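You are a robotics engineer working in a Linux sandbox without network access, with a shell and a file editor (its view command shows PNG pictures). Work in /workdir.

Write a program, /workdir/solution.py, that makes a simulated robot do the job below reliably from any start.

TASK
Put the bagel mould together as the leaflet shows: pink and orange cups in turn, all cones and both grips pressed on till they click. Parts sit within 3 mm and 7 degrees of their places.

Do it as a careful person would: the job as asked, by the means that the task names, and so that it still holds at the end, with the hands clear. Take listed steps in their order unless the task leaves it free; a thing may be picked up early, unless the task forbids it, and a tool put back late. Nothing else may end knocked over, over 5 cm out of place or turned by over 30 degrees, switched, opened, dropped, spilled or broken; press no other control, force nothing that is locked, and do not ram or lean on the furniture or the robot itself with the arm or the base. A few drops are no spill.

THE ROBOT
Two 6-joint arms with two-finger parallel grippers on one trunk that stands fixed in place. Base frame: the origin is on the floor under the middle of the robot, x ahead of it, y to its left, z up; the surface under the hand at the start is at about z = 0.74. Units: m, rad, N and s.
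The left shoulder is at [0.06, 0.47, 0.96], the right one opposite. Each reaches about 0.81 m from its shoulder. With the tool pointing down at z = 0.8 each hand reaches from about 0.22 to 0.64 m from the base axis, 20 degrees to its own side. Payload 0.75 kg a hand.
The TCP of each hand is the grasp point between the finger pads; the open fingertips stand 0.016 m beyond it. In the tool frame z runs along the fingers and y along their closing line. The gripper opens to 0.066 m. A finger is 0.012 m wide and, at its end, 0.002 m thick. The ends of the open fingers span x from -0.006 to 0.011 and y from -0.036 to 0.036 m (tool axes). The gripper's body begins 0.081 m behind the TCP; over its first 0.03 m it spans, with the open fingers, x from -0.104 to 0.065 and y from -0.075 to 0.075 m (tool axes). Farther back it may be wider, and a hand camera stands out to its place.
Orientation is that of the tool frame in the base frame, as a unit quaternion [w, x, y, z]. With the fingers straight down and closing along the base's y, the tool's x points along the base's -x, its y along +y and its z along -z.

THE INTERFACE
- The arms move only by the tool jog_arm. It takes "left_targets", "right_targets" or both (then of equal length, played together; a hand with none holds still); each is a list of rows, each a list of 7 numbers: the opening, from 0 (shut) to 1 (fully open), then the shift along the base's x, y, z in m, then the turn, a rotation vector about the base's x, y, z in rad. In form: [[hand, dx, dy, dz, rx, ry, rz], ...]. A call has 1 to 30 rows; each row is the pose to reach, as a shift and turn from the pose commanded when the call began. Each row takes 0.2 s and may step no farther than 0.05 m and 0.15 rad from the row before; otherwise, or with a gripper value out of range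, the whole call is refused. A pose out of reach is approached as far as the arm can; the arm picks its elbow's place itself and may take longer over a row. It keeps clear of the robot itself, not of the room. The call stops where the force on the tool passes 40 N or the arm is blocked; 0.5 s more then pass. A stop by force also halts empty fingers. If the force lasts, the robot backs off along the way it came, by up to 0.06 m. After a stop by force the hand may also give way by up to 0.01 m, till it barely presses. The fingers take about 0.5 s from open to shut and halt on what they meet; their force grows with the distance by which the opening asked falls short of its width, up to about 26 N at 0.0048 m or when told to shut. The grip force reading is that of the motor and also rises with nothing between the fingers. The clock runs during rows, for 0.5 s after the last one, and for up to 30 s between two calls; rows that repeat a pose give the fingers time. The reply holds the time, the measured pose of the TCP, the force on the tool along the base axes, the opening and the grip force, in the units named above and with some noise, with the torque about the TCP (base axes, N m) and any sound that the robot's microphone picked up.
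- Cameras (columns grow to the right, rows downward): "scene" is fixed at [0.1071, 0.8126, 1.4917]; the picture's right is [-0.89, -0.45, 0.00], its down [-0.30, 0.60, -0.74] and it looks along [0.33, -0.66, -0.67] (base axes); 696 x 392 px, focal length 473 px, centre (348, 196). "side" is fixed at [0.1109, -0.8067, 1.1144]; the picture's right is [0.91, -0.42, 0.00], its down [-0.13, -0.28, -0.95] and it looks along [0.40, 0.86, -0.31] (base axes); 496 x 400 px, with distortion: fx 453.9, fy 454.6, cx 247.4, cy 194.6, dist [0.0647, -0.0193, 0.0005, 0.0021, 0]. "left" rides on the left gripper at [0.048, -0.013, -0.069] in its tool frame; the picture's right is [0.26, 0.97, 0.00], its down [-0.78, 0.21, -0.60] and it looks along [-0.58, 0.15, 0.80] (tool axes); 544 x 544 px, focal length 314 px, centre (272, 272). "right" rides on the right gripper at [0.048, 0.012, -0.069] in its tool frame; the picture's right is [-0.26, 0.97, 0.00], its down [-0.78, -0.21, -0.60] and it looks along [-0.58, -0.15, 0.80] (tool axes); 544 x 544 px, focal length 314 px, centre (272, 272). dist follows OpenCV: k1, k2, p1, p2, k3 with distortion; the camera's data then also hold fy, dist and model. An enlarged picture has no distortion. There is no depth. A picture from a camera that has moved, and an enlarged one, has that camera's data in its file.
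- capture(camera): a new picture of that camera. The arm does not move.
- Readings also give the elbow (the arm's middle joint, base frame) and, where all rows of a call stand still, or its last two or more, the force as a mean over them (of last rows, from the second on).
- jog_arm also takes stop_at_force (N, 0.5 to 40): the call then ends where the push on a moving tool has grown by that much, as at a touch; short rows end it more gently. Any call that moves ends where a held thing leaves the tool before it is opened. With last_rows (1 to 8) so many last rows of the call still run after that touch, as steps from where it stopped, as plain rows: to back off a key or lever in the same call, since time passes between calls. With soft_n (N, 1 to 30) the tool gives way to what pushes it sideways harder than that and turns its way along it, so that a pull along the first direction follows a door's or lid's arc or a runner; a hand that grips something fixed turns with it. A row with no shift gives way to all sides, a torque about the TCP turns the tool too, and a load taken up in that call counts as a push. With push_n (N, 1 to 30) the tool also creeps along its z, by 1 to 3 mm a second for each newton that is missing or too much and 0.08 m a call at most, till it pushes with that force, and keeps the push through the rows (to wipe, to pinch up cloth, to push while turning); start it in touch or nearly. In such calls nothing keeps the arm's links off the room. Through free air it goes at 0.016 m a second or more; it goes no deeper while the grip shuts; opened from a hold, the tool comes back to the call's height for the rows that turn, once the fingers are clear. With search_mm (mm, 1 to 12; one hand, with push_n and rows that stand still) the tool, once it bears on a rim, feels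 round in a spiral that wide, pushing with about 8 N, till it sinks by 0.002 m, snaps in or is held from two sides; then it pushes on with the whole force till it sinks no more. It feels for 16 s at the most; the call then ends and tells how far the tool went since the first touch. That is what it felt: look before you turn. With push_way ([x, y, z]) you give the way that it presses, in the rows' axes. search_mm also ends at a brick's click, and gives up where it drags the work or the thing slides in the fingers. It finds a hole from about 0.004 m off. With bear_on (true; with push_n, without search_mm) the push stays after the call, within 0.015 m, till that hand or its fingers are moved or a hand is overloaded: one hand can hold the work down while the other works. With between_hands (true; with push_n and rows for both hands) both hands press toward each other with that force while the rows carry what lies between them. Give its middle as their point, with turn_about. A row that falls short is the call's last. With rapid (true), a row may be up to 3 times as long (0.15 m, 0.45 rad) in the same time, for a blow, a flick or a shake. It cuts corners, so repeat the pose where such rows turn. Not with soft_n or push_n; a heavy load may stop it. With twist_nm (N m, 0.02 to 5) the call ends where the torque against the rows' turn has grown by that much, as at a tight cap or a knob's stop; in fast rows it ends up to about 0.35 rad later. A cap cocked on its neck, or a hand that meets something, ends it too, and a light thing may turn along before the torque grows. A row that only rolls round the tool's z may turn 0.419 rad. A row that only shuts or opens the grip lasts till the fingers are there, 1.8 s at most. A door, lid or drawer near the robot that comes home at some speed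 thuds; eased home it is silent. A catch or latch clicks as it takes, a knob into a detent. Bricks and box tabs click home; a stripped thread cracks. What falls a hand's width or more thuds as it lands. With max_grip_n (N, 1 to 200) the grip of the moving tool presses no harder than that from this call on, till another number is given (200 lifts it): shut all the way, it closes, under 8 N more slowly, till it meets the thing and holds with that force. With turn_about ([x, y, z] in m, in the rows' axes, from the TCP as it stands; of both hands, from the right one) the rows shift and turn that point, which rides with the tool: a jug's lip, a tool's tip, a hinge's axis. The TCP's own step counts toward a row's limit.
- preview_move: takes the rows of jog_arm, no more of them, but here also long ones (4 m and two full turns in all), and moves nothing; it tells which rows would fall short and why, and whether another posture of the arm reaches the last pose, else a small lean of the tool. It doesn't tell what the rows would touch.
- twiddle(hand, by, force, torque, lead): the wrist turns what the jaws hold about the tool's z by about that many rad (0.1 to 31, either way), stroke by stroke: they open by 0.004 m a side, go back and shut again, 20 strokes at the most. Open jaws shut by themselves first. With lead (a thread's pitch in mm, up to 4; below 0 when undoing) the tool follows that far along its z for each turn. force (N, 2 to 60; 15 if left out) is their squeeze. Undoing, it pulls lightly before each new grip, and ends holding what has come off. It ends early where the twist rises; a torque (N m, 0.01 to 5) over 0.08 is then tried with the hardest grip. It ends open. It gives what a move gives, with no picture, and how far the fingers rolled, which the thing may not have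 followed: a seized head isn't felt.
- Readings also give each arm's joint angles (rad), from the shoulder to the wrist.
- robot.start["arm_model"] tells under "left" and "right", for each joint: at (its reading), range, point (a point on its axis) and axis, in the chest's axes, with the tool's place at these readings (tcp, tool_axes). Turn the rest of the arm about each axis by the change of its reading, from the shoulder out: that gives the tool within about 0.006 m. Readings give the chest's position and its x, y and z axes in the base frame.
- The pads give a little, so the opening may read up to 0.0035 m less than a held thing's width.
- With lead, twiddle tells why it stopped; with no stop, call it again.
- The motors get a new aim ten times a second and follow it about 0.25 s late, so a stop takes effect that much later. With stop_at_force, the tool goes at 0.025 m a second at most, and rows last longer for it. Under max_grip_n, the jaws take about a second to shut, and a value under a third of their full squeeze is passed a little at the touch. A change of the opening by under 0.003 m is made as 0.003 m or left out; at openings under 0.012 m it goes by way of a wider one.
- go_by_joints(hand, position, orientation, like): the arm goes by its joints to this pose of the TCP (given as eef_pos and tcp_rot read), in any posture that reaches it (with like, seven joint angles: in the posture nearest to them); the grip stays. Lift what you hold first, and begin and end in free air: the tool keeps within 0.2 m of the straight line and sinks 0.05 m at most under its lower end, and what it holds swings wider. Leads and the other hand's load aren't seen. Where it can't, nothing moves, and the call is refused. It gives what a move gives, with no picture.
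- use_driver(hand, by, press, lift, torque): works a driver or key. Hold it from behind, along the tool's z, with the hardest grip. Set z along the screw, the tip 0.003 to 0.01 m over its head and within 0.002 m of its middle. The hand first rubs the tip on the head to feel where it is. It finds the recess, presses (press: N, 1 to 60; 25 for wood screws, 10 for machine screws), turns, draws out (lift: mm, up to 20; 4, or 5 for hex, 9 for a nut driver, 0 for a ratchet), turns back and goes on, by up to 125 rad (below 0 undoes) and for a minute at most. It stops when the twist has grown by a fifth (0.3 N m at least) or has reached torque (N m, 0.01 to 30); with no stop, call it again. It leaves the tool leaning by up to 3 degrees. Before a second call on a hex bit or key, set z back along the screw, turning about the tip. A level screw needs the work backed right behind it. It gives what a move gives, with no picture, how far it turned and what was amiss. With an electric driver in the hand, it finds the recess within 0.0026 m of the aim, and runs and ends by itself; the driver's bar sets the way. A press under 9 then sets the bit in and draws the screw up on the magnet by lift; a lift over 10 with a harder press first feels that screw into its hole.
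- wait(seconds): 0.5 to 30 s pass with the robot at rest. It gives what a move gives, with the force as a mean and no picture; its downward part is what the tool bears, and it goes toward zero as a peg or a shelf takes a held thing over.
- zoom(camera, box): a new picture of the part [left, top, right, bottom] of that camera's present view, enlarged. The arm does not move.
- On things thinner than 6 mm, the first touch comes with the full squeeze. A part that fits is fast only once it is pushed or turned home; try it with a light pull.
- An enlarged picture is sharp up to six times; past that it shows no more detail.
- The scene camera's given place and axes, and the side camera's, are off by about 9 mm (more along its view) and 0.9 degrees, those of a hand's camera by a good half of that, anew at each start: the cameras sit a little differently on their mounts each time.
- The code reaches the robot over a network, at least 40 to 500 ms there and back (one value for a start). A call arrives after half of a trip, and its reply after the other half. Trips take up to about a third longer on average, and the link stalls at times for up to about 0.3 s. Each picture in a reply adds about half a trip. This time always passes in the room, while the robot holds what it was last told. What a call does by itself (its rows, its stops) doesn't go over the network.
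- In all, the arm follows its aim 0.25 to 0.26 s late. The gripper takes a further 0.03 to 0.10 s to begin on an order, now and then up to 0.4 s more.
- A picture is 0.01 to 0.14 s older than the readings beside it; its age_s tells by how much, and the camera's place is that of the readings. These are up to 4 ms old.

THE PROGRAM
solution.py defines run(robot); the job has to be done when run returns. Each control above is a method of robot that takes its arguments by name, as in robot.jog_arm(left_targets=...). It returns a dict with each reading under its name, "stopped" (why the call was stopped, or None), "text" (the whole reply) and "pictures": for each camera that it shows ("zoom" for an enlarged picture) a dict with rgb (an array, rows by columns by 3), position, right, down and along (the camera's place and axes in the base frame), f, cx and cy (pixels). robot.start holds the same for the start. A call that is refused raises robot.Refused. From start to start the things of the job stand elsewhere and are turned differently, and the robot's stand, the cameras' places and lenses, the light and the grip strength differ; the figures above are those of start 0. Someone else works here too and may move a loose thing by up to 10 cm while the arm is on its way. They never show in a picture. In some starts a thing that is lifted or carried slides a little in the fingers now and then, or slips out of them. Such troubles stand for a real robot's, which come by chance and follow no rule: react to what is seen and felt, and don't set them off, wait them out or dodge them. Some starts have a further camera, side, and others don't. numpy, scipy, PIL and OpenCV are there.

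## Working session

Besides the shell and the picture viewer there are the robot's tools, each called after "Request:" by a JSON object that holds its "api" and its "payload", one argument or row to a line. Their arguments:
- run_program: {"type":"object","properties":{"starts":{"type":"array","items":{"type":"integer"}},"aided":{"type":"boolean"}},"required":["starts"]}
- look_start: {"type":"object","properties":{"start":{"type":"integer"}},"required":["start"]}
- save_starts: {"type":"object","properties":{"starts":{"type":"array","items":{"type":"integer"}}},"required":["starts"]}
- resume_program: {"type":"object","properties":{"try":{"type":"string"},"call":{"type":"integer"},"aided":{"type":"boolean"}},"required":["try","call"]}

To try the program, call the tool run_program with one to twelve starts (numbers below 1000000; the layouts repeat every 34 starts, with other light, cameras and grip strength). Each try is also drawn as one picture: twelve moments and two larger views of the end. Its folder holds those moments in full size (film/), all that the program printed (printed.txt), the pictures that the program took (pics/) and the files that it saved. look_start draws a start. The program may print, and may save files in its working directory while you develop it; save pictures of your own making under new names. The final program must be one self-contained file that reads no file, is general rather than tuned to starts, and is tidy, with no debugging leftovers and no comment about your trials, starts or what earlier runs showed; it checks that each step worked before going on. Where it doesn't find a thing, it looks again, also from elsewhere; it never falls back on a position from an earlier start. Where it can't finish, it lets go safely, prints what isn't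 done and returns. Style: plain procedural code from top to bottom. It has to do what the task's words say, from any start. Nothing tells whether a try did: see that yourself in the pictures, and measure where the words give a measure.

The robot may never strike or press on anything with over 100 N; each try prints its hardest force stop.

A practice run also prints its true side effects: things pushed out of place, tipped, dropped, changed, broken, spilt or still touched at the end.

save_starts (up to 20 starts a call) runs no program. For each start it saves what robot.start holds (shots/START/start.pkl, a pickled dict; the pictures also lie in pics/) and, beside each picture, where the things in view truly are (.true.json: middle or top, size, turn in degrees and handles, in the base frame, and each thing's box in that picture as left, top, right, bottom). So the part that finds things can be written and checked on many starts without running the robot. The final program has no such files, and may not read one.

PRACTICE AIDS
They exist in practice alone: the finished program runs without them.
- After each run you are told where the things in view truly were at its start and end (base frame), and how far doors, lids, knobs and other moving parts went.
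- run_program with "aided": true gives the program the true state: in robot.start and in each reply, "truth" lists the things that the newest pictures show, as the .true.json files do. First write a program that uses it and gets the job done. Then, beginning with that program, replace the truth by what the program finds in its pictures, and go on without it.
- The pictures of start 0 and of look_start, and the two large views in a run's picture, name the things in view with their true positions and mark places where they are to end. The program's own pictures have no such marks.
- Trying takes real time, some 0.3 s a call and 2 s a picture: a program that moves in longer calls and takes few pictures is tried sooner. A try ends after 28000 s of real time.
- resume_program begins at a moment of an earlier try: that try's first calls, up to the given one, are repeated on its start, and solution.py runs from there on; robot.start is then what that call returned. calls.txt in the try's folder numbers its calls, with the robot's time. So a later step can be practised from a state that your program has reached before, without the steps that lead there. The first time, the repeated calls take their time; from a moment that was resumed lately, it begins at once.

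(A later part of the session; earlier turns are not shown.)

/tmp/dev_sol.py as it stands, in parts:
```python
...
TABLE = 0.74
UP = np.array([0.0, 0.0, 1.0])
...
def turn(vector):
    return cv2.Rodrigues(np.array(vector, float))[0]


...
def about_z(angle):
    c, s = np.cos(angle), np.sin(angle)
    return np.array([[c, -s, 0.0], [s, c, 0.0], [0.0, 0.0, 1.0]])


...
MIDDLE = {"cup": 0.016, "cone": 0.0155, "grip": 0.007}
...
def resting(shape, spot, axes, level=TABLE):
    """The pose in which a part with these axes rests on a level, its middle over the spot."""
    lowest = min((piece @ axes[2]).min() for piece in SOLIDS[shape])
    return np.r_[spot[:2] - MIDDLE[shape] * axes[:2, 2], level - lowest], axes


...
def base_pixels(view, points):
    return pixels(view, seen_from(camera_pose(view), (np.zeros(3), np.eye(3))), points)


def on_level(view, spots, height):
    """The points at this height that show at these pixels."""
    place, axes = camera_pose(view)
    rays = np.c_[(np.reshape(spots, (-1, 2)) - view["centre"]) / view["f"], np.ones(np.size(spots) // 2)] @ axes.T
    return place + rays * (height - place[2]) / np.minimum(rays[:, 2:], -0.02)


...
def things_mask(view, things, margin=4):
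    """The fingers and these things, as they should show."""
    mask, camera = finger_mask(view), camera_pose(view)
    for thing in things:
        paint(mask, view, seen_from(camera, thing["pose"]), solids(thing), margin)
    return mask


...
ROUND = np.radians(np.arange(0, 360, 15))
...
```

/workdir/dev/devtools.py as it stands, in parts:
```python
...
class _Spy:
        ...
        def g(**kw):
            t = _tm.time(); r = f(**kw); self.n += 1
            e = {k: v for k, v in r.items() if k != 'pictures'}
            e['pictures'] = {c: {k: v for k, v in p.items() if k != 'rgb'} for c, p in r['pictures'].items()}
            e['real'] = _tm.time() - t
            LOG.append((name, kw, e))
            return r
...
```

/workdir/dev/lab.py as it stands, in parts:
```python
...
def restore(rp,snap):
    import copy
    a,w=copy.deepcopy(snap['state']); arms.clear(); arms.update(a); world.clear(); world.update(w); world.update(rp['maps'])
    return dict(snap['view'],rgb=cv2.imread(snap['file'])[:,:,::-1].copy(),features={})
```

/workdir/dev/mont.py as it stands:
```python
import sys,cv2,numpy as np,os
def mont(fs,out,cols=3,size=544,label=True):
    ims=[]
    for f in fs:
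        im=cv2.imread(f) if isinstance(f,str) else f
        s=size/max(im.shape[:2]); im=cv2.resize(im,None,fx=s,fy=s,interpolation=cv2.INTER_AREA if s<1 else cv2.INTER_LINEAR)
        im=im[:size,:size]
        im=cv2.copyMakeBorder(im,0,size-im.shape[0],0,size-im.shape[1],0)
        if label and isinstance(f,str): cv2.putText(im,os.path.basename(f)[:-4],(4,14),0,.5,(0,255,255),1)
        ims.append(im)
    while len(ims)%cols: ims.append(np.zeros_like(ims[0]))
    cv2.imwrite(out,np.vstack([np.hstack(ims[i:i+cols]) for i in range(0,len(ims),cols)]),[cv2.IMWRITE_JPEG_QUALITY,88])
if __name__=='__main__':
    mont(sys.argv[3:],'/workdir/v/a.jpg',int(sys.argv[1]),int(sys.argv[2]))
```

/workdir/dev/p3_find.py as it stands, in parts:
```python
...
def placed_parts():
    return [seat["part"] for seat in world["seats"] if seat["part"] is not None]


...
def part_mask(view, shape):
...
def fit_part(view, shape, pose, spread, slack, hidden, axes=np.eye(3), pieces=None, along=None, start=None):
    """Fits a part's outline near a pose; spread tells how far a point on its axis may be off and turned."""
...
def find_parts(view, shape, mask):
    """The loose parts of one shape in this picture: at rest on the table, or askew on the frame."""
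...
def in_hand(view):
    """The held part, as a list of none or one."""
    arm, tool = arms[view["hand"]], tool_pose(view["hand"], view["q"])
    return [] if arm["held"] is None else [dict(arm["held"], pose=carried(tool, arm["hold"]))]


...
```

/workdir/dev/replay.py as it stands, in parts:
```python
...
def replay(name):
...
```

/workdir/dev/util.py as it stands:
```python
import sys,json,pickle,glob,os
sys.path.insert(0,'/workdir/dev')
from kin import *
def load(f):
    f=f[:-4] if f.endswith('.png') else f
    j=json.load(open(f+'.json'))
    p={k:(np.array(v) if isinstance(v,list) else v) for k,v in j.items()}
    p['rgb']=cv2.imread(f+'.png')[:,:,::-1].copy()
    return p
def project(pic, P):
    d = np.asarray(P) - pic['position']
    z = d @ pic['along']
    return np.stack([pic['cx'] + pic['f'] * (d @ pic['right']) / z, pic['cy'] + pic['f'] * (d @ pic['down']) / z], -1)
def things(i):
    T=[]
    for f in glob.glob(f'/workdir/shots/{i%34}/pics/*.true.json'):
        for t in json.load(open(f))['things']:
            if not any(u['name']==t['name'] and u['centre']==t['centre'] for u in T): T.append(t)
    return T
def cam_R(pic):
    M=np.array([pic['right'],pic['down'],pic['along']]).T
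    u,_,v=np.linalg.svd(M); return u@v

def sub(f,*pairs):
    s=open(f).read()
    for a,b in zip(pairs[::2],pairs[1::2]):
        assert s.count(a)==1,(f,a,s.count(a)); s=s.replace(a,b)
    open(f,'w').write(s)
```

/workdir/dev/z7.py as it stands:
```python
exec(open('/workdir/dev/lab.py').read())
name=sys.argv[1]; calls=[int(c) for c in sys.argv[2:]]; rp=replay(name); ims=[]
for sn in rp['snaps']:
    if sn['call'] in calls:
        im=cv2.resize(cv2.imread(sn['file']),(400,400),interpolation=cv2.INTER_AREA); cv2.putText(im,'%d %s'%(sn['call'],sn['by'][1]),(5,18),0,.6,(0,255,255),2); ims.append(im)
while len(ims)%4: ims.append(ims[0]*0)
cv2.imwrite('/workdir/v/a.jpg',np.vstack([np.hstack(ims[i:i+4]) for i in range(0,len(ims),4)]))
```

```bash
cd /workdir/dev; cat z9.py; python3 z9.py 021; grep -n -E "PLAN|LOST|NOT SEEN|CHANGED|PINCH|gap|EMPTY|NO WAY|JAM|SEARCH|INSPECT" ../runs/021_start129/notes.txt | cut -c1-130 | head -90
```

```text
import glob,re,pickle,sys,numpy as np
for d in sorted(sum((glob.glob('/workdir/runs/%s*'%a) for a in sys.argv[1:]),[])):
    try: N=open(d+'/notes.txt').read().split('\n')
    except FileNotFoundError: continue
    L=pickle.load(open(d+'/log.pkl','rb')); out={'left':[],'right':[]}; kind=None
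    for l in N:
        w=l.split()
        if len(w)<2: continue
        if w[1]=='PLAN': kind,h=w[2],w[3]; lean=re.search(r'\([\d.]+, (-?[\d.]+)',l).group(1)
        if w[1]=='DRAG': kind=None
        if w[1]=='down': dz=float(re.findall(r'-?\d+\.\d+',l.split('down')[1])[2])
        if kind in('pink','orange'):
            if w[1]=='gap':
                c=int(w[0].split('/')[0]); out[h].append('%.0f>%.1f(%s %+.0f)'%(float(w[2]),L[c][2][h+'_finger_gap']*1000,lean[1:] if lean[0]=='0' else lean,dz))
            if w[1]=='LOST': out[h][-1]+='LOST'
    print(d.split('/')[-1][:3],d.split('start')[-1],'L',' '.join(out['left']),'| R',' '.join(out['right']))
021 124 L 50>48.1(.62 -1) 49>47.4(.25 -3) 49>47.7(.62 -1) 52>48.4(.45 +2) 49>47.5(.25 -3) 50>48.1(.45 -0) | R 47>46.9(.45 -2)
021 125 L 48>47.0(.62 +0) 50>47.7(.25 -1) 51>47.7(.62 +1) 50>48.0(.45 +1) 48>47.0(.25 -0) 50>47.4(.45 +1) | R 50>48.0(.62 +1)
021 126 L 50>47.3(.72 +0) 49>46.8(.72 +1) 50>47.8(.25 +0) 49>47.3(.45 +0) 51>48.4(.45 +1) | R 50>47.9(.45 -0)
021 127 L 50>47.0(.25 -1) 49>46.8(.62 +1) 50>48.5(.45 +0) | R 50>47.5(.72 +2) 50>46.8(.62 -1) 50>46.6(.25 +1) 47>45.8(.62 -2) 48>46.8(.72 +1)
021 128 L 50>47.6(.62 -2) 50>47.6(.72 -0) 51>48.3(.25 +2) | R 50>47.6(.25 +1) 49>47.6(.62 +1) 49>46.9(.62 +2) 50>48.1(.25 -2)
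021 129 L 50>48.1(.25 -3) 52>47.7(.0 +0) 55>51.9(.62 +1)LOST 55>32.1(.45 -1)LOST 53>52.5(.45 +2) 48>46.8(.62 -1) | R 49>47.3(.45 -2) 49>47.5(.25 -2) 50>47.9(.72 -2)
021 130 L 51>47.7(.45 +1) 50>47.7(.62 -1) 50>48.0(.45 -2) 50>47.1(.62 -0) 50>48.0(.25 -1) 51>48.0(.45 +0) | R 
021 131 L 48>47.1(.25 +1) 54>52.8(.62 +2)LOST 49>47.8(.45 -0) 50>48.1(.62 -2) 49>47.8(.62 +2) 49>47.1(.25 -0) 50>48.1(.25 +2) 48>47.1(.25 -2) | R 54>46.8(.62 +0)
021 132 L 49>46.9(.72 +0) 50>48.0(.25 +2) 51>47.8(.25 -0) 49>47.1(.62 +0) 50>47.6(.45 +0) 49>47.7(.62 -1) | R 
021 133 L 48>47.3(.72 +0) 49>47.3(.25 +1) 47>46.8(.72 +1) 48>47.3(.62 -1) 49>46.8(.62 +0) 54>52.0(.45 +1)LOST | R 49>48.1(.45 -1) 23>65.5(.25 -1) 6>66.0(.45 +3) 51>48.4(-0.3 -2) 49>47.3(.25 -0)
021 134 L 51>48.8(.25 +1) 49>46.8(.25 +0) 51>48.6(.25 +0) 50>46.5(.45 +1) 49>46.5(.25 -0) 50>48.8(.45 +2) | R 
021 135 L 51>48.6(.45 +2) 49>47.2(.25 +2) 50>47.5(.72 +1) 51>47.5(.25 -1) 51>47.2(.25 -2) | R 50>47.5(.25 +2)
2:44/107s PLAN pink right [332.0 51.7] (0.058, 0.45, 0.0) 0.13 mount [561.4 -59.0]
7:52/126s gap 48.70
22:67/143s PLAN pink left [403.1 415.8] (0.058, 0.25, 0.0) 0.14 mount [480.6 26.7]
29:77/160s gap 50.20
42:91/178s PLAN pink left [476.0 286.6] (0.058, 0.0, 0.0) 0.18 stand [320.0 20.0]
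48:99/191s gap 52.30
54:108/203s PLAN pink right [320.0 20.0] (0.058, 0.25, 0.0) 0.10 mount [475.2 -139.5]
58:115/218s gap 49.30
73:128/233s PLAN orange left [343.5 202.1] (0.058, 0.62, 0.0) 0.39 mount [563.3 24.4]
78:136/246s gap 54.80
83:144/264s LOST 0.00 [334.2 74.5 814.4]
84:144/264s SEARCH [334.2 74.5 740.0]
87:160/307s PLAN orange left [554.1 35.6] (0.058, 0.45, 0.0) 0.26 stand [560.0 280.0]
89:162/310s NOT SEEN
90:162/310s SEARCH [554.1 35.6 784.1]
96:188/377s PLAN orange left [553.6 18.5] (0.058, 0.62, 0.0) 0.35 stand [480.0 300.0]
98:192/390s NOT SEEN
99:192/390s SEARCH [553.6 18.5 783.1]
101:195/396s PLAN orange left [551.8 35.6] (0.058, 0.45, 0.0) 1.17 stand [440.0 180.0]
103:198/404s NOT SEEN
104:198/404s SEARCH [551.8 35.6 782.2]
110:215/448s PLAN orange left [557.5 30.6] (0.058, 0.45, 0.0) 0.47 stand [560.0 280.0]
112:217/452s NOT SEEN
113:217/452s SEARCH [557.5 30.6 771.6]
115:220/459s PLAN orange right [555.4 31.8] (0.058, 0.72, 0.0) 1.97 stand [340.0 60.0]
118:224/469s CHANGED
119:224/469s PLAN orange left [556.2 30.0] (0.058, 0.45, 0.0) 0.53 stand [440.0 260.0]
121:228/482s NOT SEEN
122:228/482s SEARCH [556.2 30.0 766.1]
124:231/490s PLAN orange right [554.9 32.1] (0.058, 0.72, 0.0) 1.90 stand [340.0 60.0]
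126:235/500s NOT SEEN
127:235/500s SEARCH [554.9 32.1 768.8]
132:253/548s PLAN orange left [557.9 31.2] (0.058, 0.45, 0.0) 0.46 stand [520.0 280.0]
134:255/552s NOT SEEN
135:255/552s SEARCH [557.9 31.2 771.9]
137:258/559s PLAN orange left [558.2 28.5] (0.058, 0.62, 0.0) 0.36 lay [360.0 120.0]
139:261/567s NOT SEEN
140:261/567s SEARCH [558.2 28.5 761.0]
142:264/574s PLAN orange right [555.1 32.0] (0.058, 0.72, 0.0) 1.90 stand [340.0 60.0]
145:268/584s CHANGED
146:268/584s PLAN orange left [556.2 29.8] (0.058, 0.45, 0.0) 0.53 stand [440.0 260.0]
153:278/604s gap 54.60
156:282/610s LOST 0.00 [440.2 266.7 809.6]
157:282/610s SEARCH [440.2 266.7 740.0]
162:310/685s PLAN orange left [550.1 20.3] (0.058, 0.45, 0.0) 0.50 stand [360.0 160.0]
165:315/701s CHANGED
166:315/701s PLAN orange left [557.4 29.2] (0.058, -0.55, 0.0) 2.19 stand [480.0 300.0]
168:318/708s NOT SEEN
169:318/708s SEARCH [557.4 29.2 763.3]
171:320/711s PLAN orange right [555.3 30.8] (0.058, 0.72, 0.0) 1.86 stand [340.0 -100.0]
174:324/721s CHANGED
175:324/721s PLAN orange left [556.7 29.4] (0.058, 0.62, 0.0) 0.48 stand [480.0 300.0]
177:329/736s NOT SEEN
178:329/736s SEARCH [556.7 29.4 764.9]
180:332/743s PLAN orange right [555.5 31.1] (0.058, 0.72, 0.0) 1.89 stand [340.0 -100.0]
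183:336/753s CHANGED
184:336/753s PLAN orange left [556.6 29.2] (0.058, 0.62, 0.0) 0.49 stand [440.0 260.0]
186:341/768s NOT SEEN
187:341/768s SEARCH [556.6 29.2 764.4]
189:344/775s PLAN orange right [555.7 30.5] (0.058, 0.72, 0.0) 1.88 stand [340.0 -100.0]
192:348/785s CHANGED
193:348/785s PLAN orange left [556.5 28.6] (0.058, 0.62, 0.0) 0.57 stand [440.0 260.0]
195:353/800s NOT SEEN
196:353/800s SEARCH [556.5 28.6 765.8]
198:356/807s PLAN orange right [555.7 30.7] (0.058, 0.72, 0.0) 1.85 stand [520.0 -500.0]
201:360/817s CHANGED
202:360/817s PLAN orange left [556.8 29.2] (0.058, 0.45, 0.0) 0.56 stand [360.0 160.0]
210:373/840s gap 53.30
216:383/854s PLAN orange right [360.0 160.0] (0.058, 0.72, 0.0) 0.85 mount [560.1 -142.0]
220:390/868s gap 49.60
234:404/885s PLAN orange left [547.7 401.2] (0.058, 0.62, 0.0) 0.42 mount [478.7 -56.3]
238:411/900s gap 47.70
256:428/921s PLAN cone right [489.9 -305.3] (0.0135, 0.7, 0.0) 1.26 stand [560.0 -400.0]
263:439/943s gap 12.40
268:448/956s PLAN cone right [560.0 -400.0] (0.0135, 0.45, 0.0) 0.17 mount [563.4 -58.9]
273:455/966s gap 12.40
293:472/986s PLAN cone right [355.1 -258.5] (0.0135, -0.7, 0.0) 2.16 stand [580.0 -320.0]
300:482/1003s gap 13.00
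304:491/1016s PLAN cone right [580.0 -320.0] (0.0135, 0.25, 0.0) 0.06 mount [561.1 -143.0]
309:498/1023s gap 12.60
330:515/1043s PLAN cone right [270.4 -250.1] (0.0135, 0.7, -0.22) 2.94 stand [320.0 -120.0]
337:525/1062s gap 12.80
342:534/1076s PLAN cone right [320.0 -120.0] (0.0135, 0.45, 0.0) 0.19 mount [481.4 25.8]
349:543/1088s gap 12.60
370:562/1110s PLAN cone right [376.3 -17.8] (0.0135, 0.25, 0.0) 3.35 lay [460.0 -280.0]
375:569/1133s gap 13.00
379:578/1145s PLAN cone right [460.2 -280.4] (0.0135, 0.7, 0.0) 1.08 stand [500.0 -320.0]
383:585/1158s gap 12.60
388:594/1171s PLAN cone right [500.0 -320.0] (0.0135, 0.25, 0.0) 0.09 mount [479.8 -57.0]
394:602/1181s gap 12.60
```

```bash
cd /workdir/dev; python3 - <<'E'
exec(open('/workdir/dev/lab.py').read())
rp=replay('021_start129')
print([(s['call'],s['by'][1][:4]) for s in rp['snaps'] if 140<s['call']<380])
E
python3 z7.py 021_start129 147 162 192 198 217 224 268 315; grep -A14 -i "truly\|at the end\|end:" ../runs/021_start129/printed.txt | head -5; ls ../runs/021_start129
```

```text
[(141, 'carr'), (144, 'put_'), (146, 'sear'), (149, 'sear'), (152, 'look'), (155, 'look'), (157, 'look'), (160, 'look'), (162, 'take'), (165, 'sear'), (168, 'sear'), (171, 'look'), (174, 'look'), (176, 'look'), (179, 'look'), (183, 'look'), (186, 'look'), (188, 'look'), (192, 'take'), (195, 'sear'), (198, 'take'), (201, 'sear'), (204, 'sear'), (207, 'look'), (210, 'look'), (212, 'look'), (215, 'look'), (217, 'take'), (220, 'sear'), (224, 'take'), (228, 'take'), (231, 'sear'), (235, 'take'), (239, 'sear'), (242, 'sear'), (245, 'look'), (248, 'look'), (250, 'look'), (253, 'look'), (255, 'take'), (258, 'sear'), (261, 'take'), (264, 'sear'), (268, 'take'), (272, 'take'), (280, 'carr'), (282, 'put_'), (284, 'sear'), (287, 'sear'), (290, 'look'),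 (293, 'look'), (295, 'look'), (298, 'look'), (302, 'look'), (305, 'look'), (307, 'look'), (310, 'look'), (315, 'take'), (318, 'take'), (320, 'sear'), (324, 'take'), (329, 'take'), (332, 'sear'), (336, 'take'), (341, 'take'), (344, 'sear'), (348, 'take'), (353, 'take'), (356, 'sear'), (360, 'take'), (364, 'take'), (375, 'carr'), (377, 'put_')]
calls.txt
film
film.png
hang.txt
log.pkl
notes.txt
pics
printed.txt
solution.py
start.pkl
```

View /workdir/v/a.jpg

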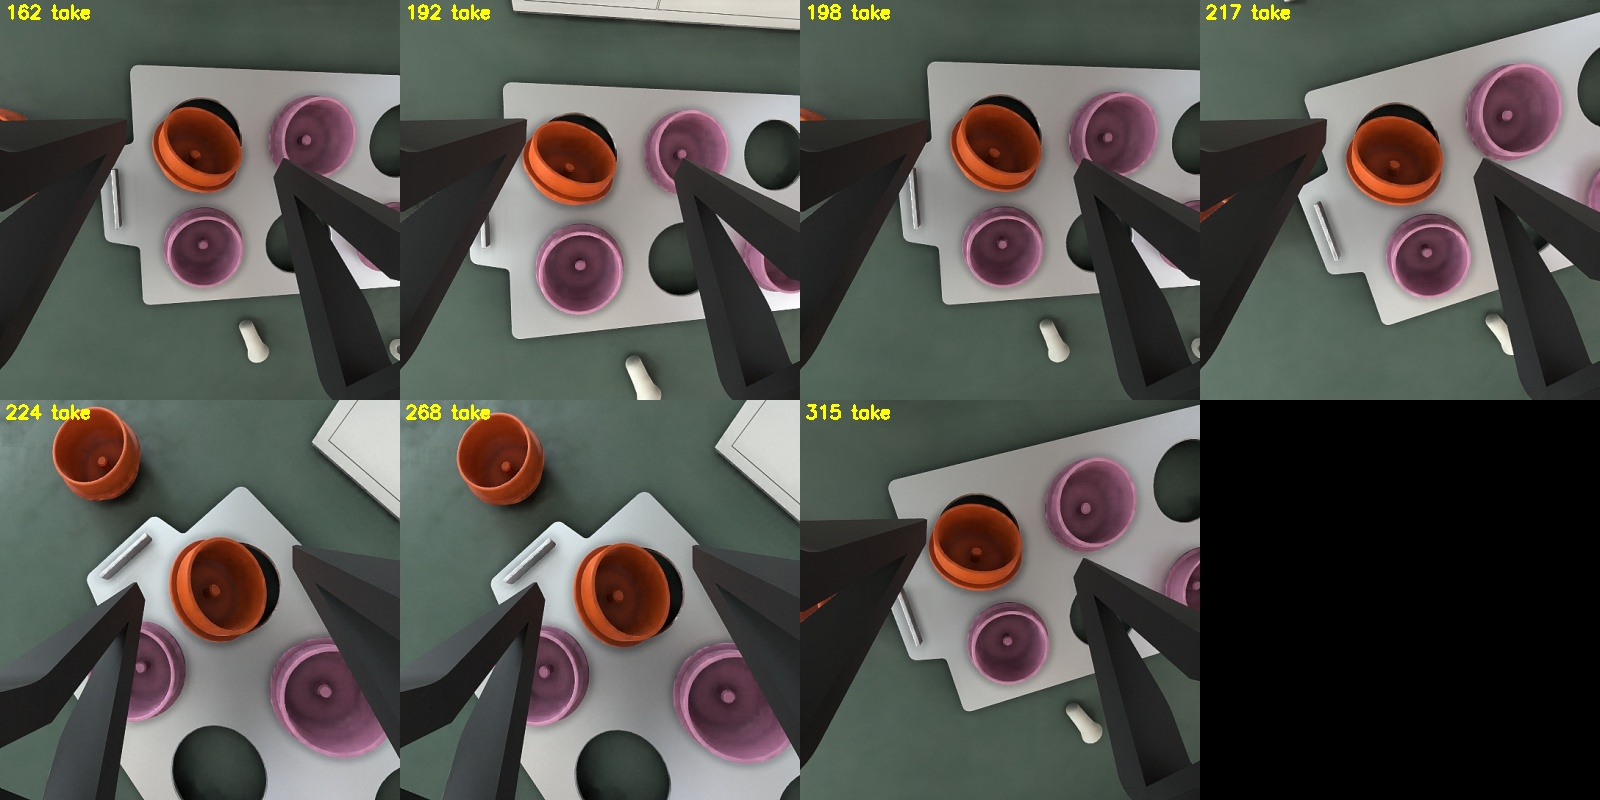

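```bash
cd /workdir/dev; cat > w1.py <<'E'
exec(open('/workdir/dev/lab.py').read())
def fit_askew(view, shape, spot, yaw):
    hidden, pixel = things_mask(view, placed_parts() + in_hand(view), 2), base_pixels(view, spot + (TABLE + 0.012) * UP)
    leanings = [(level, about_z(yaw)) for level in (0.004, 0.016, 0.028)]
    if shape == "cup":
        leanings += [(0.005, turn(0.45 * about_z(way)[:, 0])) for way in ROUND[::4]]
    poses = [resting(shape, on_level(view, pixel, TABLE + level + MIDDLE[shape])[0], axes, TABLE + level) for level, axes in leanings]
    fits = [fit_part(view, shape, pose, [0.006, 0.006, 0.005, 0.15, 0.15, 0.2], 0.008, hidden) for pose in poses]
    ALL.append(fits)
    return max(fits, key=lambda fit: fit["share"])
name,a,b=sys.argv[1],int(sys.argv[2]),int(sys.argv[3]); rp=replay(name)
for sn in rp['snaps']:
    if a<=sn['call']<=b:
        v=restore(rp,sn); ALL=[]; t=time.time()
        find_parts(v,'cup',part_mask(v,'cup')&(things_mask(v,in_hand(v),8)==0))
        for fits in ALL:
            f=max(fits,key=lambda f:f['share']); m=f['pose'][0]+0.016*f['pose'][1][:,2]
            print(sn['call'],sn['by'][1][:4],v['hand'][0],(m*1000).round(0),f['pose'][1][:2,2].round(2),'%.2f %.2f'%(f['share'],f['sight']),' '.join('%2.0f'%(g['share']*100) for g in fits),'%.1fs'%(time.time()-t))
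E
python3 w1.py 021_start129 144 365
```

```text
157 look l [556.  30. 765.] [ 0.56 -0.32] 0.98 1.00 50 54 56 43 98 55 32 38 36 0.4s
160 look l [556.  32. 766.] [ 0.55 -0.32] 0.97 1.00 66 68 73 48 97 45 43 40 45 0.2s
162 take l [557.  31. 764.] [ 0.56 -0.33] 0.98 1.00 28 40 21 94 98 35 28 67 33 0.2s
165 sear l [557.  30. 765.] [ 0.56 -0.33] 0.97 1.00 37 41 27 35 97 37 23 18 26 0.2s
168 sear r [557.  30. 765.] [ 0.56 -0.32] 0.95 1.00 36 40 47 51 95 35 31 33 31 0.2s
176 look l [561.  26. 759.] [ 0.15 -0.13] 0.67 0.78 67 49 52 58 67 39 56 45 52 0.1s
179 look l [556.  30. 766.] [ 0.55 -0.33] 0.97 1.00 55 58 53 47 97 45 40 37 50 0.1s
188 look r [557.  29. 765.] [ 0.54 -0.31] 0.93 1.00 50 54 74 83 93 53 29 39 45 0.2s
192 take l [557.  30. 764.] [ 0.56 -0.33] 0.97 0.95 26 29 20 95 97 97 40 59 48 0.2s
195 sear l [557.  30. 765.] [ 0.56 -0.33] 0.96 1.00 42 42 63 38 96 36 23 19 24 0.2s
198 take l [557.  31. 764.] [ 0.56 -0.33] 0.98 1.00 30 39 23 95 98 36 27 68 33 0.2s
201 sear l [557.  30. 765.] [ 0.56 -0.33] 0.97 1.00 39 41 23 33 97 34 24 18 24 0.1s
204 sear r [558.  30. 765.] [ 0.56 -0.32] 0.95 1.00 36 36 44 52 95 34 33 34 33 0.2s
207 look l [553.  59. 767.] [-0.39 -0.26] 0.44 0.64 26 25 22 31 30 31 25 40 44 0.1s
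212 look l [556.  30. 766.] [ 0.56 -0.32] 0.97 0.90 56 54 60 48 97 46 35 40 40 0.2s
215 look l [557.  31. 766.] [ 0.55 -0.31] 0.97 1.00 72 73 58 53 97 54 52 60 52 0.2s
217 take l [557.  31. 764.] [ 0.56 -0.33] 0.98 1.00 40 46 41 39 98 47 38 72 34 0.2s
220 sear l [557.  30. 765.] [ 0.56 -0.33] 0.96 1.00 40 95 22 40 96 46 24 16 26 0.2s
224 take r [557.  30. 765.] [ 0.56 -0.33] 0.98 1.00 48 52 46 53 98 41 34 76 75 0.2s
228 take l [557.  30. 764.] [ 0.56 -0.33] 0.98 1.00 40 47 27 40 98 48 39 75 37 0.2s
231 sear l [556.  30. 765.] [ 0.56 -0.33] 0.96 1.00 89 91 20 31 96 33 22 15 26 0.2s
235 take r [557.  30. 765.] [ 0.56 -0.33] 0.98 1.00 41 43 40 42 98 39 34 73 72 0.2s
239 sear l [556.  30. 765.] [ 0.56 -0.33] 0.96 1.00 36 36 15 31 96 33 21 15 19 0.2s
242 sear r [557.  30. 765.] [ 0.56 -0.33] 0.95 1.00 31 44 46 51 95 29 34 35 31 0.2s
250 look l [556.  30. 766.] [ 0.56 -0.33] 0.98 1.00 51 57 56 48 98 57 36 38 35 0.2s
253 look l [556.  32. 766.] [ 0.55 -0.33] 0.97 1.00 57 59 49 44 97 52 39 35 33 0.2s
255 take l [557.  31. 764.] [ 0.56 -0.33] 0.98 1.00 40 43 35 38 98 43 40 72 34 0.3s
258 sear l [557.  30. 765.] [ 0.56 -0.33] 0.96 1.00 87 86 29 40 96 38 23 18 27 0.3s
261 take l [557.  31. 764.] [ 0.56 -0.33] 0.98 1.00 28 31 34 97 98 29 26 65 29 0.3s
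264 sear l [556.  30. 765.] [ 0.56 -0.33] 0.95 1.00 90 92 28 36 95 33 22 17 26 0.3s
268 take r [557.  29. 765.] [ 0.56 -0.33] 0.98 1.00 46 55 32 51 98 42 36 76 74 0.4s
272 take l [556.  30. 764.] [ 0.56 -0.33] 0.98 1.00 55 51 36 40 98 48 57 74 36 0.4s
295 look l [556.  29. 766.] [ 0.53 -0.27] 0.99 0.85 61 55 31 53 99 46 49 48 51 0.2s
298 look l [557.  29. 766.] [ 0.52 -0.27] 0.98 1.00 56 50 48 67 98 51 29 33 29 0.3s
307 look r [557.  28. 766.] [ 0.53 -0.27] 0.96 1.00 38 45 59 83 96 42 37 39 46 0.1s
310 look r [556.  27. 766.] [ 0.52 -0.27] 0.97 1.00 43 48 62 66 97 50 36 40 44 0.1s
315 take l [557.  29. 764.] [ 0.53 -0.28] 0.98 1.00 98 56 52 44 98 45 38 70 42 0.1s
318 take l [558.  28. 763.] [ 0.53 -0.28] 0.89 0.82 28 25 16 20 89 26 23 27 23 0.2s
320 sear l [557.  29. 764.] [ 0.53 -0.28] 0.97 1.00 93 95 83 45 97 97 28 20 26 0.1s
324 take r [558.  29. 764.] [ 0.52 -0.29] 0.99 1.00 41 69 65 50 99 48 42 75 73 0.2s
329 take l [558.  30. 764.] [ 0.53 -0.28] 0.98 1.00 33 29 19 97 98 97 45 67 48 0.1s
332 sear l [557.  29. 764.] [ 0.53 -0.27] 0.97 1.00 93 94 50 43 97 97 25 19 25 0.1s
336 take r [558.  29. 764.] [ 0.53 -0.28] 0.98 1.00 40 62 55 53 98 49 38 75 74 0.2s
341 take l [558.  30. 764.] [ 0.53 -0.28] 0.98 1.00 31 37 48 98 98 98 44 69 32 0.1s
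344 sear l [557.  29. 764.] [ 0.53 -0.28] 0.97 1.00 93 96 44 52 97 97 26 21 26 0.1s
348 take r [558.  29. 764.] [ 0.52 -0.28] 0.98 1.00 44 77 77 54 98 50 41 75 74 0.2s
353 take l [558.  30. 764.] [ 0.52 -0.28] 0.98 1.00 29 40 46 98 98 98 44 68 44 0.2s
356 sear l [557.  29. 764.] [ 0.52 -0.27] 0.97 1.00 92 93 84 44 96 97 28 20 26 0.1s
360 take r [558.  28. 764.] [ 0.52 -0.28] 0.99 1.00 43 76 74 58 99 49 44 75 73 0.2s
364 take l [557.  29. 763.] [ 0.52 -0.28] 0.98 1.00 55 80 42 50 98 51 44 75 43 0.2s
```

```bash
cd /workdir/dev; grep -n -E "PLAN|LOST|NOT SEEN|CHANGED|PINCH|gap|EMPTY|NO WAY|JAM|SEARCH|INSPECT" ../runs/021_start133/notes.txt | cut -c1-130 | sed -n '10,75p'; python3 w1.py 021_start133 180 330; python3 w1.py 021_start131 60 200
```

```text
76:134/261s gap 47.60
91:150/282s PLAN orange left [679.2 236.4] (0.058, 0.62, 0.0) 0.54 stand [380.0 60.0]
98:160/296s gap 48.60
104:169/310s PLAN orange right [380.0 60.0] (0.058, 0.45, 0.0) 0.21 mount [521.9 -131.3]
110:180/332s gap 49.40
125:195/350s PLAN orange left [357.4 338.5] (0.058, 0.45, 0.0) 0.20 mount [461.4 -30.0]
129:203/365s gap 53.80
132:208/374s LOST 0.00 [476.9 209.3 807.1]
133:208/374s SEARCH [476.9 209.3 740.0]
135:224/418s PLAN orange right [463.8 -19.0] (0.058, 0.25, 0.0) 0.16 stand [500.0 -520.0]
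137:227/428s NOT SEEN
138:227/428s SEARCH [463.8 -19.0 770.8]
140:230/435s PLAN orange right [462.7 -21.8] (0.058, 0.25, 0.0) 0.11 stand [380.0 -200.0]
146:238/454s gap 22.60
147:240/457s PINCH FAILED [2.0 -1.4 2.7 -1.6 6.2 -3.9] [-0.2 -1.4 0.7]
148:241/458s PLAN orange right [461.8 -23.2] (0.058, 0.45, 0.0) 0.18 stand [600.0 -380.0]
153:247/471s gap 6.50
154:249/473s PINCH FAILED [-1.3 1.0 1.6 -3.1 2.0 4.5] [-0.6 -1.1 0.8]
155:250/475s PLAN orange left [464.4 -30.5] (0.058, 0.45, 0.0) 0.25 stand [400.0 180.0]
159:255/492s CHANGED
160:255/492s PLAN orange right [471.2 -50.4] (0.058, -0.3, 0.0) 0.39 stand [460.0 -520.0]
165:263/511s gap 51.20
171:273/527s PLAN orange right [460.0 -520.0] (0.058, 0.25, 0.0) 0.08 mount [460.2 -28.4]
176:280/536s gap 49.40
180:284/545s INSPECT
202:305/582s PLAN cone right [581.0 -266.8] (0.0135, 0.6, 0.0) 2.02 stand [380.0 40.0]
207:313/597s gap 13.30
212:322/611s PLAN cone left [380.0 40.0] (0.0135, 0.62, 0.0) 0.44 mount [565.1 12.1]
218:331/629s gap 12.50
240:350/653s PLAN cone right [463.5 -284.7] (0.0135, 0.7, 0.0) 1.25 stand [540.0 -280.0]
246:361/677s gap 12.50
252:370/692s PLAN cone right [540.0 -280.0] (0.0135, 0.45, 0.0) 0.16 mount [550.5 -70.1]
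257:377/702s gap 12.50
278:396/726s PLAN cone right [387.4 -263.2] (0.0135, 0.7, 0.0) 1.09 stand [580.0 -280.0]
285:406/744s gap 12.70
290:415/759s PLAN cone right [580.0 -280.0] (0.0135, 0.25, 0.0) 0.09 mount [534.9 -151.7]
296:423/772s gap 12.50
316:441/794s PLAN cone right [464.0 -348.0] (0.0135, -0.85, 0.0) 1.96 stand [380.0 40.0]
320:447/804s gap 13.00
325:456/818s PLAN cone left [380.0 40.0] (0.0135, 0.25, 0.0) 0.17 mount [484.2 27.5]
329:463/833s gap 12.50
350:480/855s PLAN cone right [507.0 -360.7] (0.0135, 0.7, 0.0) 1.15 stand [520.0 -300.0]
355:489/874s gap 12.70
359:498/889s PLAN cone right [520.0 -300.0] (0.0135, 0.25, 0.0) 0.08 mount [467.8 -53.7]
363:504/898s gap 12.50
383:521/920s PLAN cone right [616.3 -502.4] (0.0135, 0.25, 0.0) 3.40 lay [600.0 -280.0]
387:528/939s gap 13.00
391:538/958s PLAN cone right [600.5 -280.2] (0.0135, 0.25, 0.0) 3.19 lay [600.0 -280.0]
397:546/972s gap 13.00
401:555/983s PLAN cone right [600.5 -280.0] (0.0135, 0.25, 0.0) 3.19 lay [600.0 -280.0]
408:565/998s gap 12.70
412:574/1008s PLAN cone right [601.4 -279.5] (0.0135, 0.25, 0.0) 3.19 lay [600.0 -280.0]
417:582/1021s gap 13.00
422:591/1032s PLAN cone right [602.6 -281.5] (0.0135, 0.25, 0.0) 3.19 lay [600.0 -280.0]
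426:597/1044s gap 13.00
430:606/1055s PLAN cone right [600.2 -280.6] (0.0135, 0.25, 0.0) 3.19 lay [600.0 -280.0]
434:612/1065s gap 12.70
438:621/1077s PLAN cone right [600.3 -280.1] (0.0135, 0.25, 0.0) 3.19 lay [600.0 -280.0]
444:629/1090s gap 13.00
448:638/1101s PLAN cone right [600.2 -280.9] (0.0135, 0.25, 0.0) 3.19 lay [600.0 -280.0]
453:645/1113s gap 13.00
457:654/1125s PLAN cone right [600.7 -280.6] (0.0135, 0.25, 0.0) 3.19 lay [600.0 -280.0]
462:662/1138s gap 13.00
466:671/1149s PLAN cone right [599.1 -280.6] (0.0135, 0.25, 0.0) 3.19 lay [600.0 -280.0]
472:679/1163s gap 13.00
476:688/1173s PLAN cone right [603.3 -277.8] (0.0135, 0.25, 0.0) 3.19 lay [600.0 -280.0]
224 look l [463. -22. 765.] [-0.13 -0.44] 0.98 1.00 96 97 94 98 58 31 35 34 97 0.1s
227 take r [462. -24. 762.] [-0.14 -0.43] 0.98 1.00 49 40 19 98 46 42 43 38 98 0.2s
230 sear r [454. -31. 782.] [0.05 0.03] 0.85 0.91 80 82 85 79 78 78 60 73 80 0.1s
233 take r [462. -24. 762.] [-0.12 -0.42] 0.99 1.00 74 74 71 99 74 75 66 71 98 0.2s
243 take r [464. -32. 762.] [-0.06 -0.43] 0.98 0.90 79 78 81 98 81 74 73 78 74 0.2s
255 take l [ 452. -136.  758.] [-0.01 -0.  ] 0.99 0.57 99 83 58 94 56 67 33 56 60 0.3s
255 take l [471. -50. 762.] [-0.19 -0.28] 0.98 0.92 98 98 98 98 56 57 56 53 97 0.3s
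259 take r [470. -50. 763.] [-0.38 -0.28] 0.80 0.78 54 64 30 58 57 29 60 73 80 0.2s
265 carr r [583.  24. 753.] [0.18 0.01] 0.66 0.23 66  0  0  0 30 21  0  0  0 0.1s
288 insp l [ 535. -154.  759.] [ 0.01 -0.02] 0.99 0.53 99 92 57 56 44 45 62 61 53 0.4s
288 insp l [551. -72. 759.] [ 0.01 -0.03] 0.98 0.44 98 88 77 48 67 46 81 56 56 0.4s
288 insp l [567.  10. 759.] [ 0.01 -0.02] 0.99 0.47 99 88 70 58 72 51 57 58 77 0.4s
288 insp l [484.  28. 759.] [-0.   -0.01] 0.99 0.57 99 86 73 75 85 82 72 81 86 0.4s
326 take l [474.  26. 781.] [0.03 0.02] 0.11 0.48  0  0 11  0  0  0  0  0  0 0.1s
94 sear l [553.  79. 772.] [ 0.02 -0.01] 0.99 0.64 89 99 91 93 72 67 87 76 57 0.1s
96 take l [552.  80. 773.] [0.01 0.04] 0.98 1.00 98 98 98 90 89 90 89 88 90 0.2s
```

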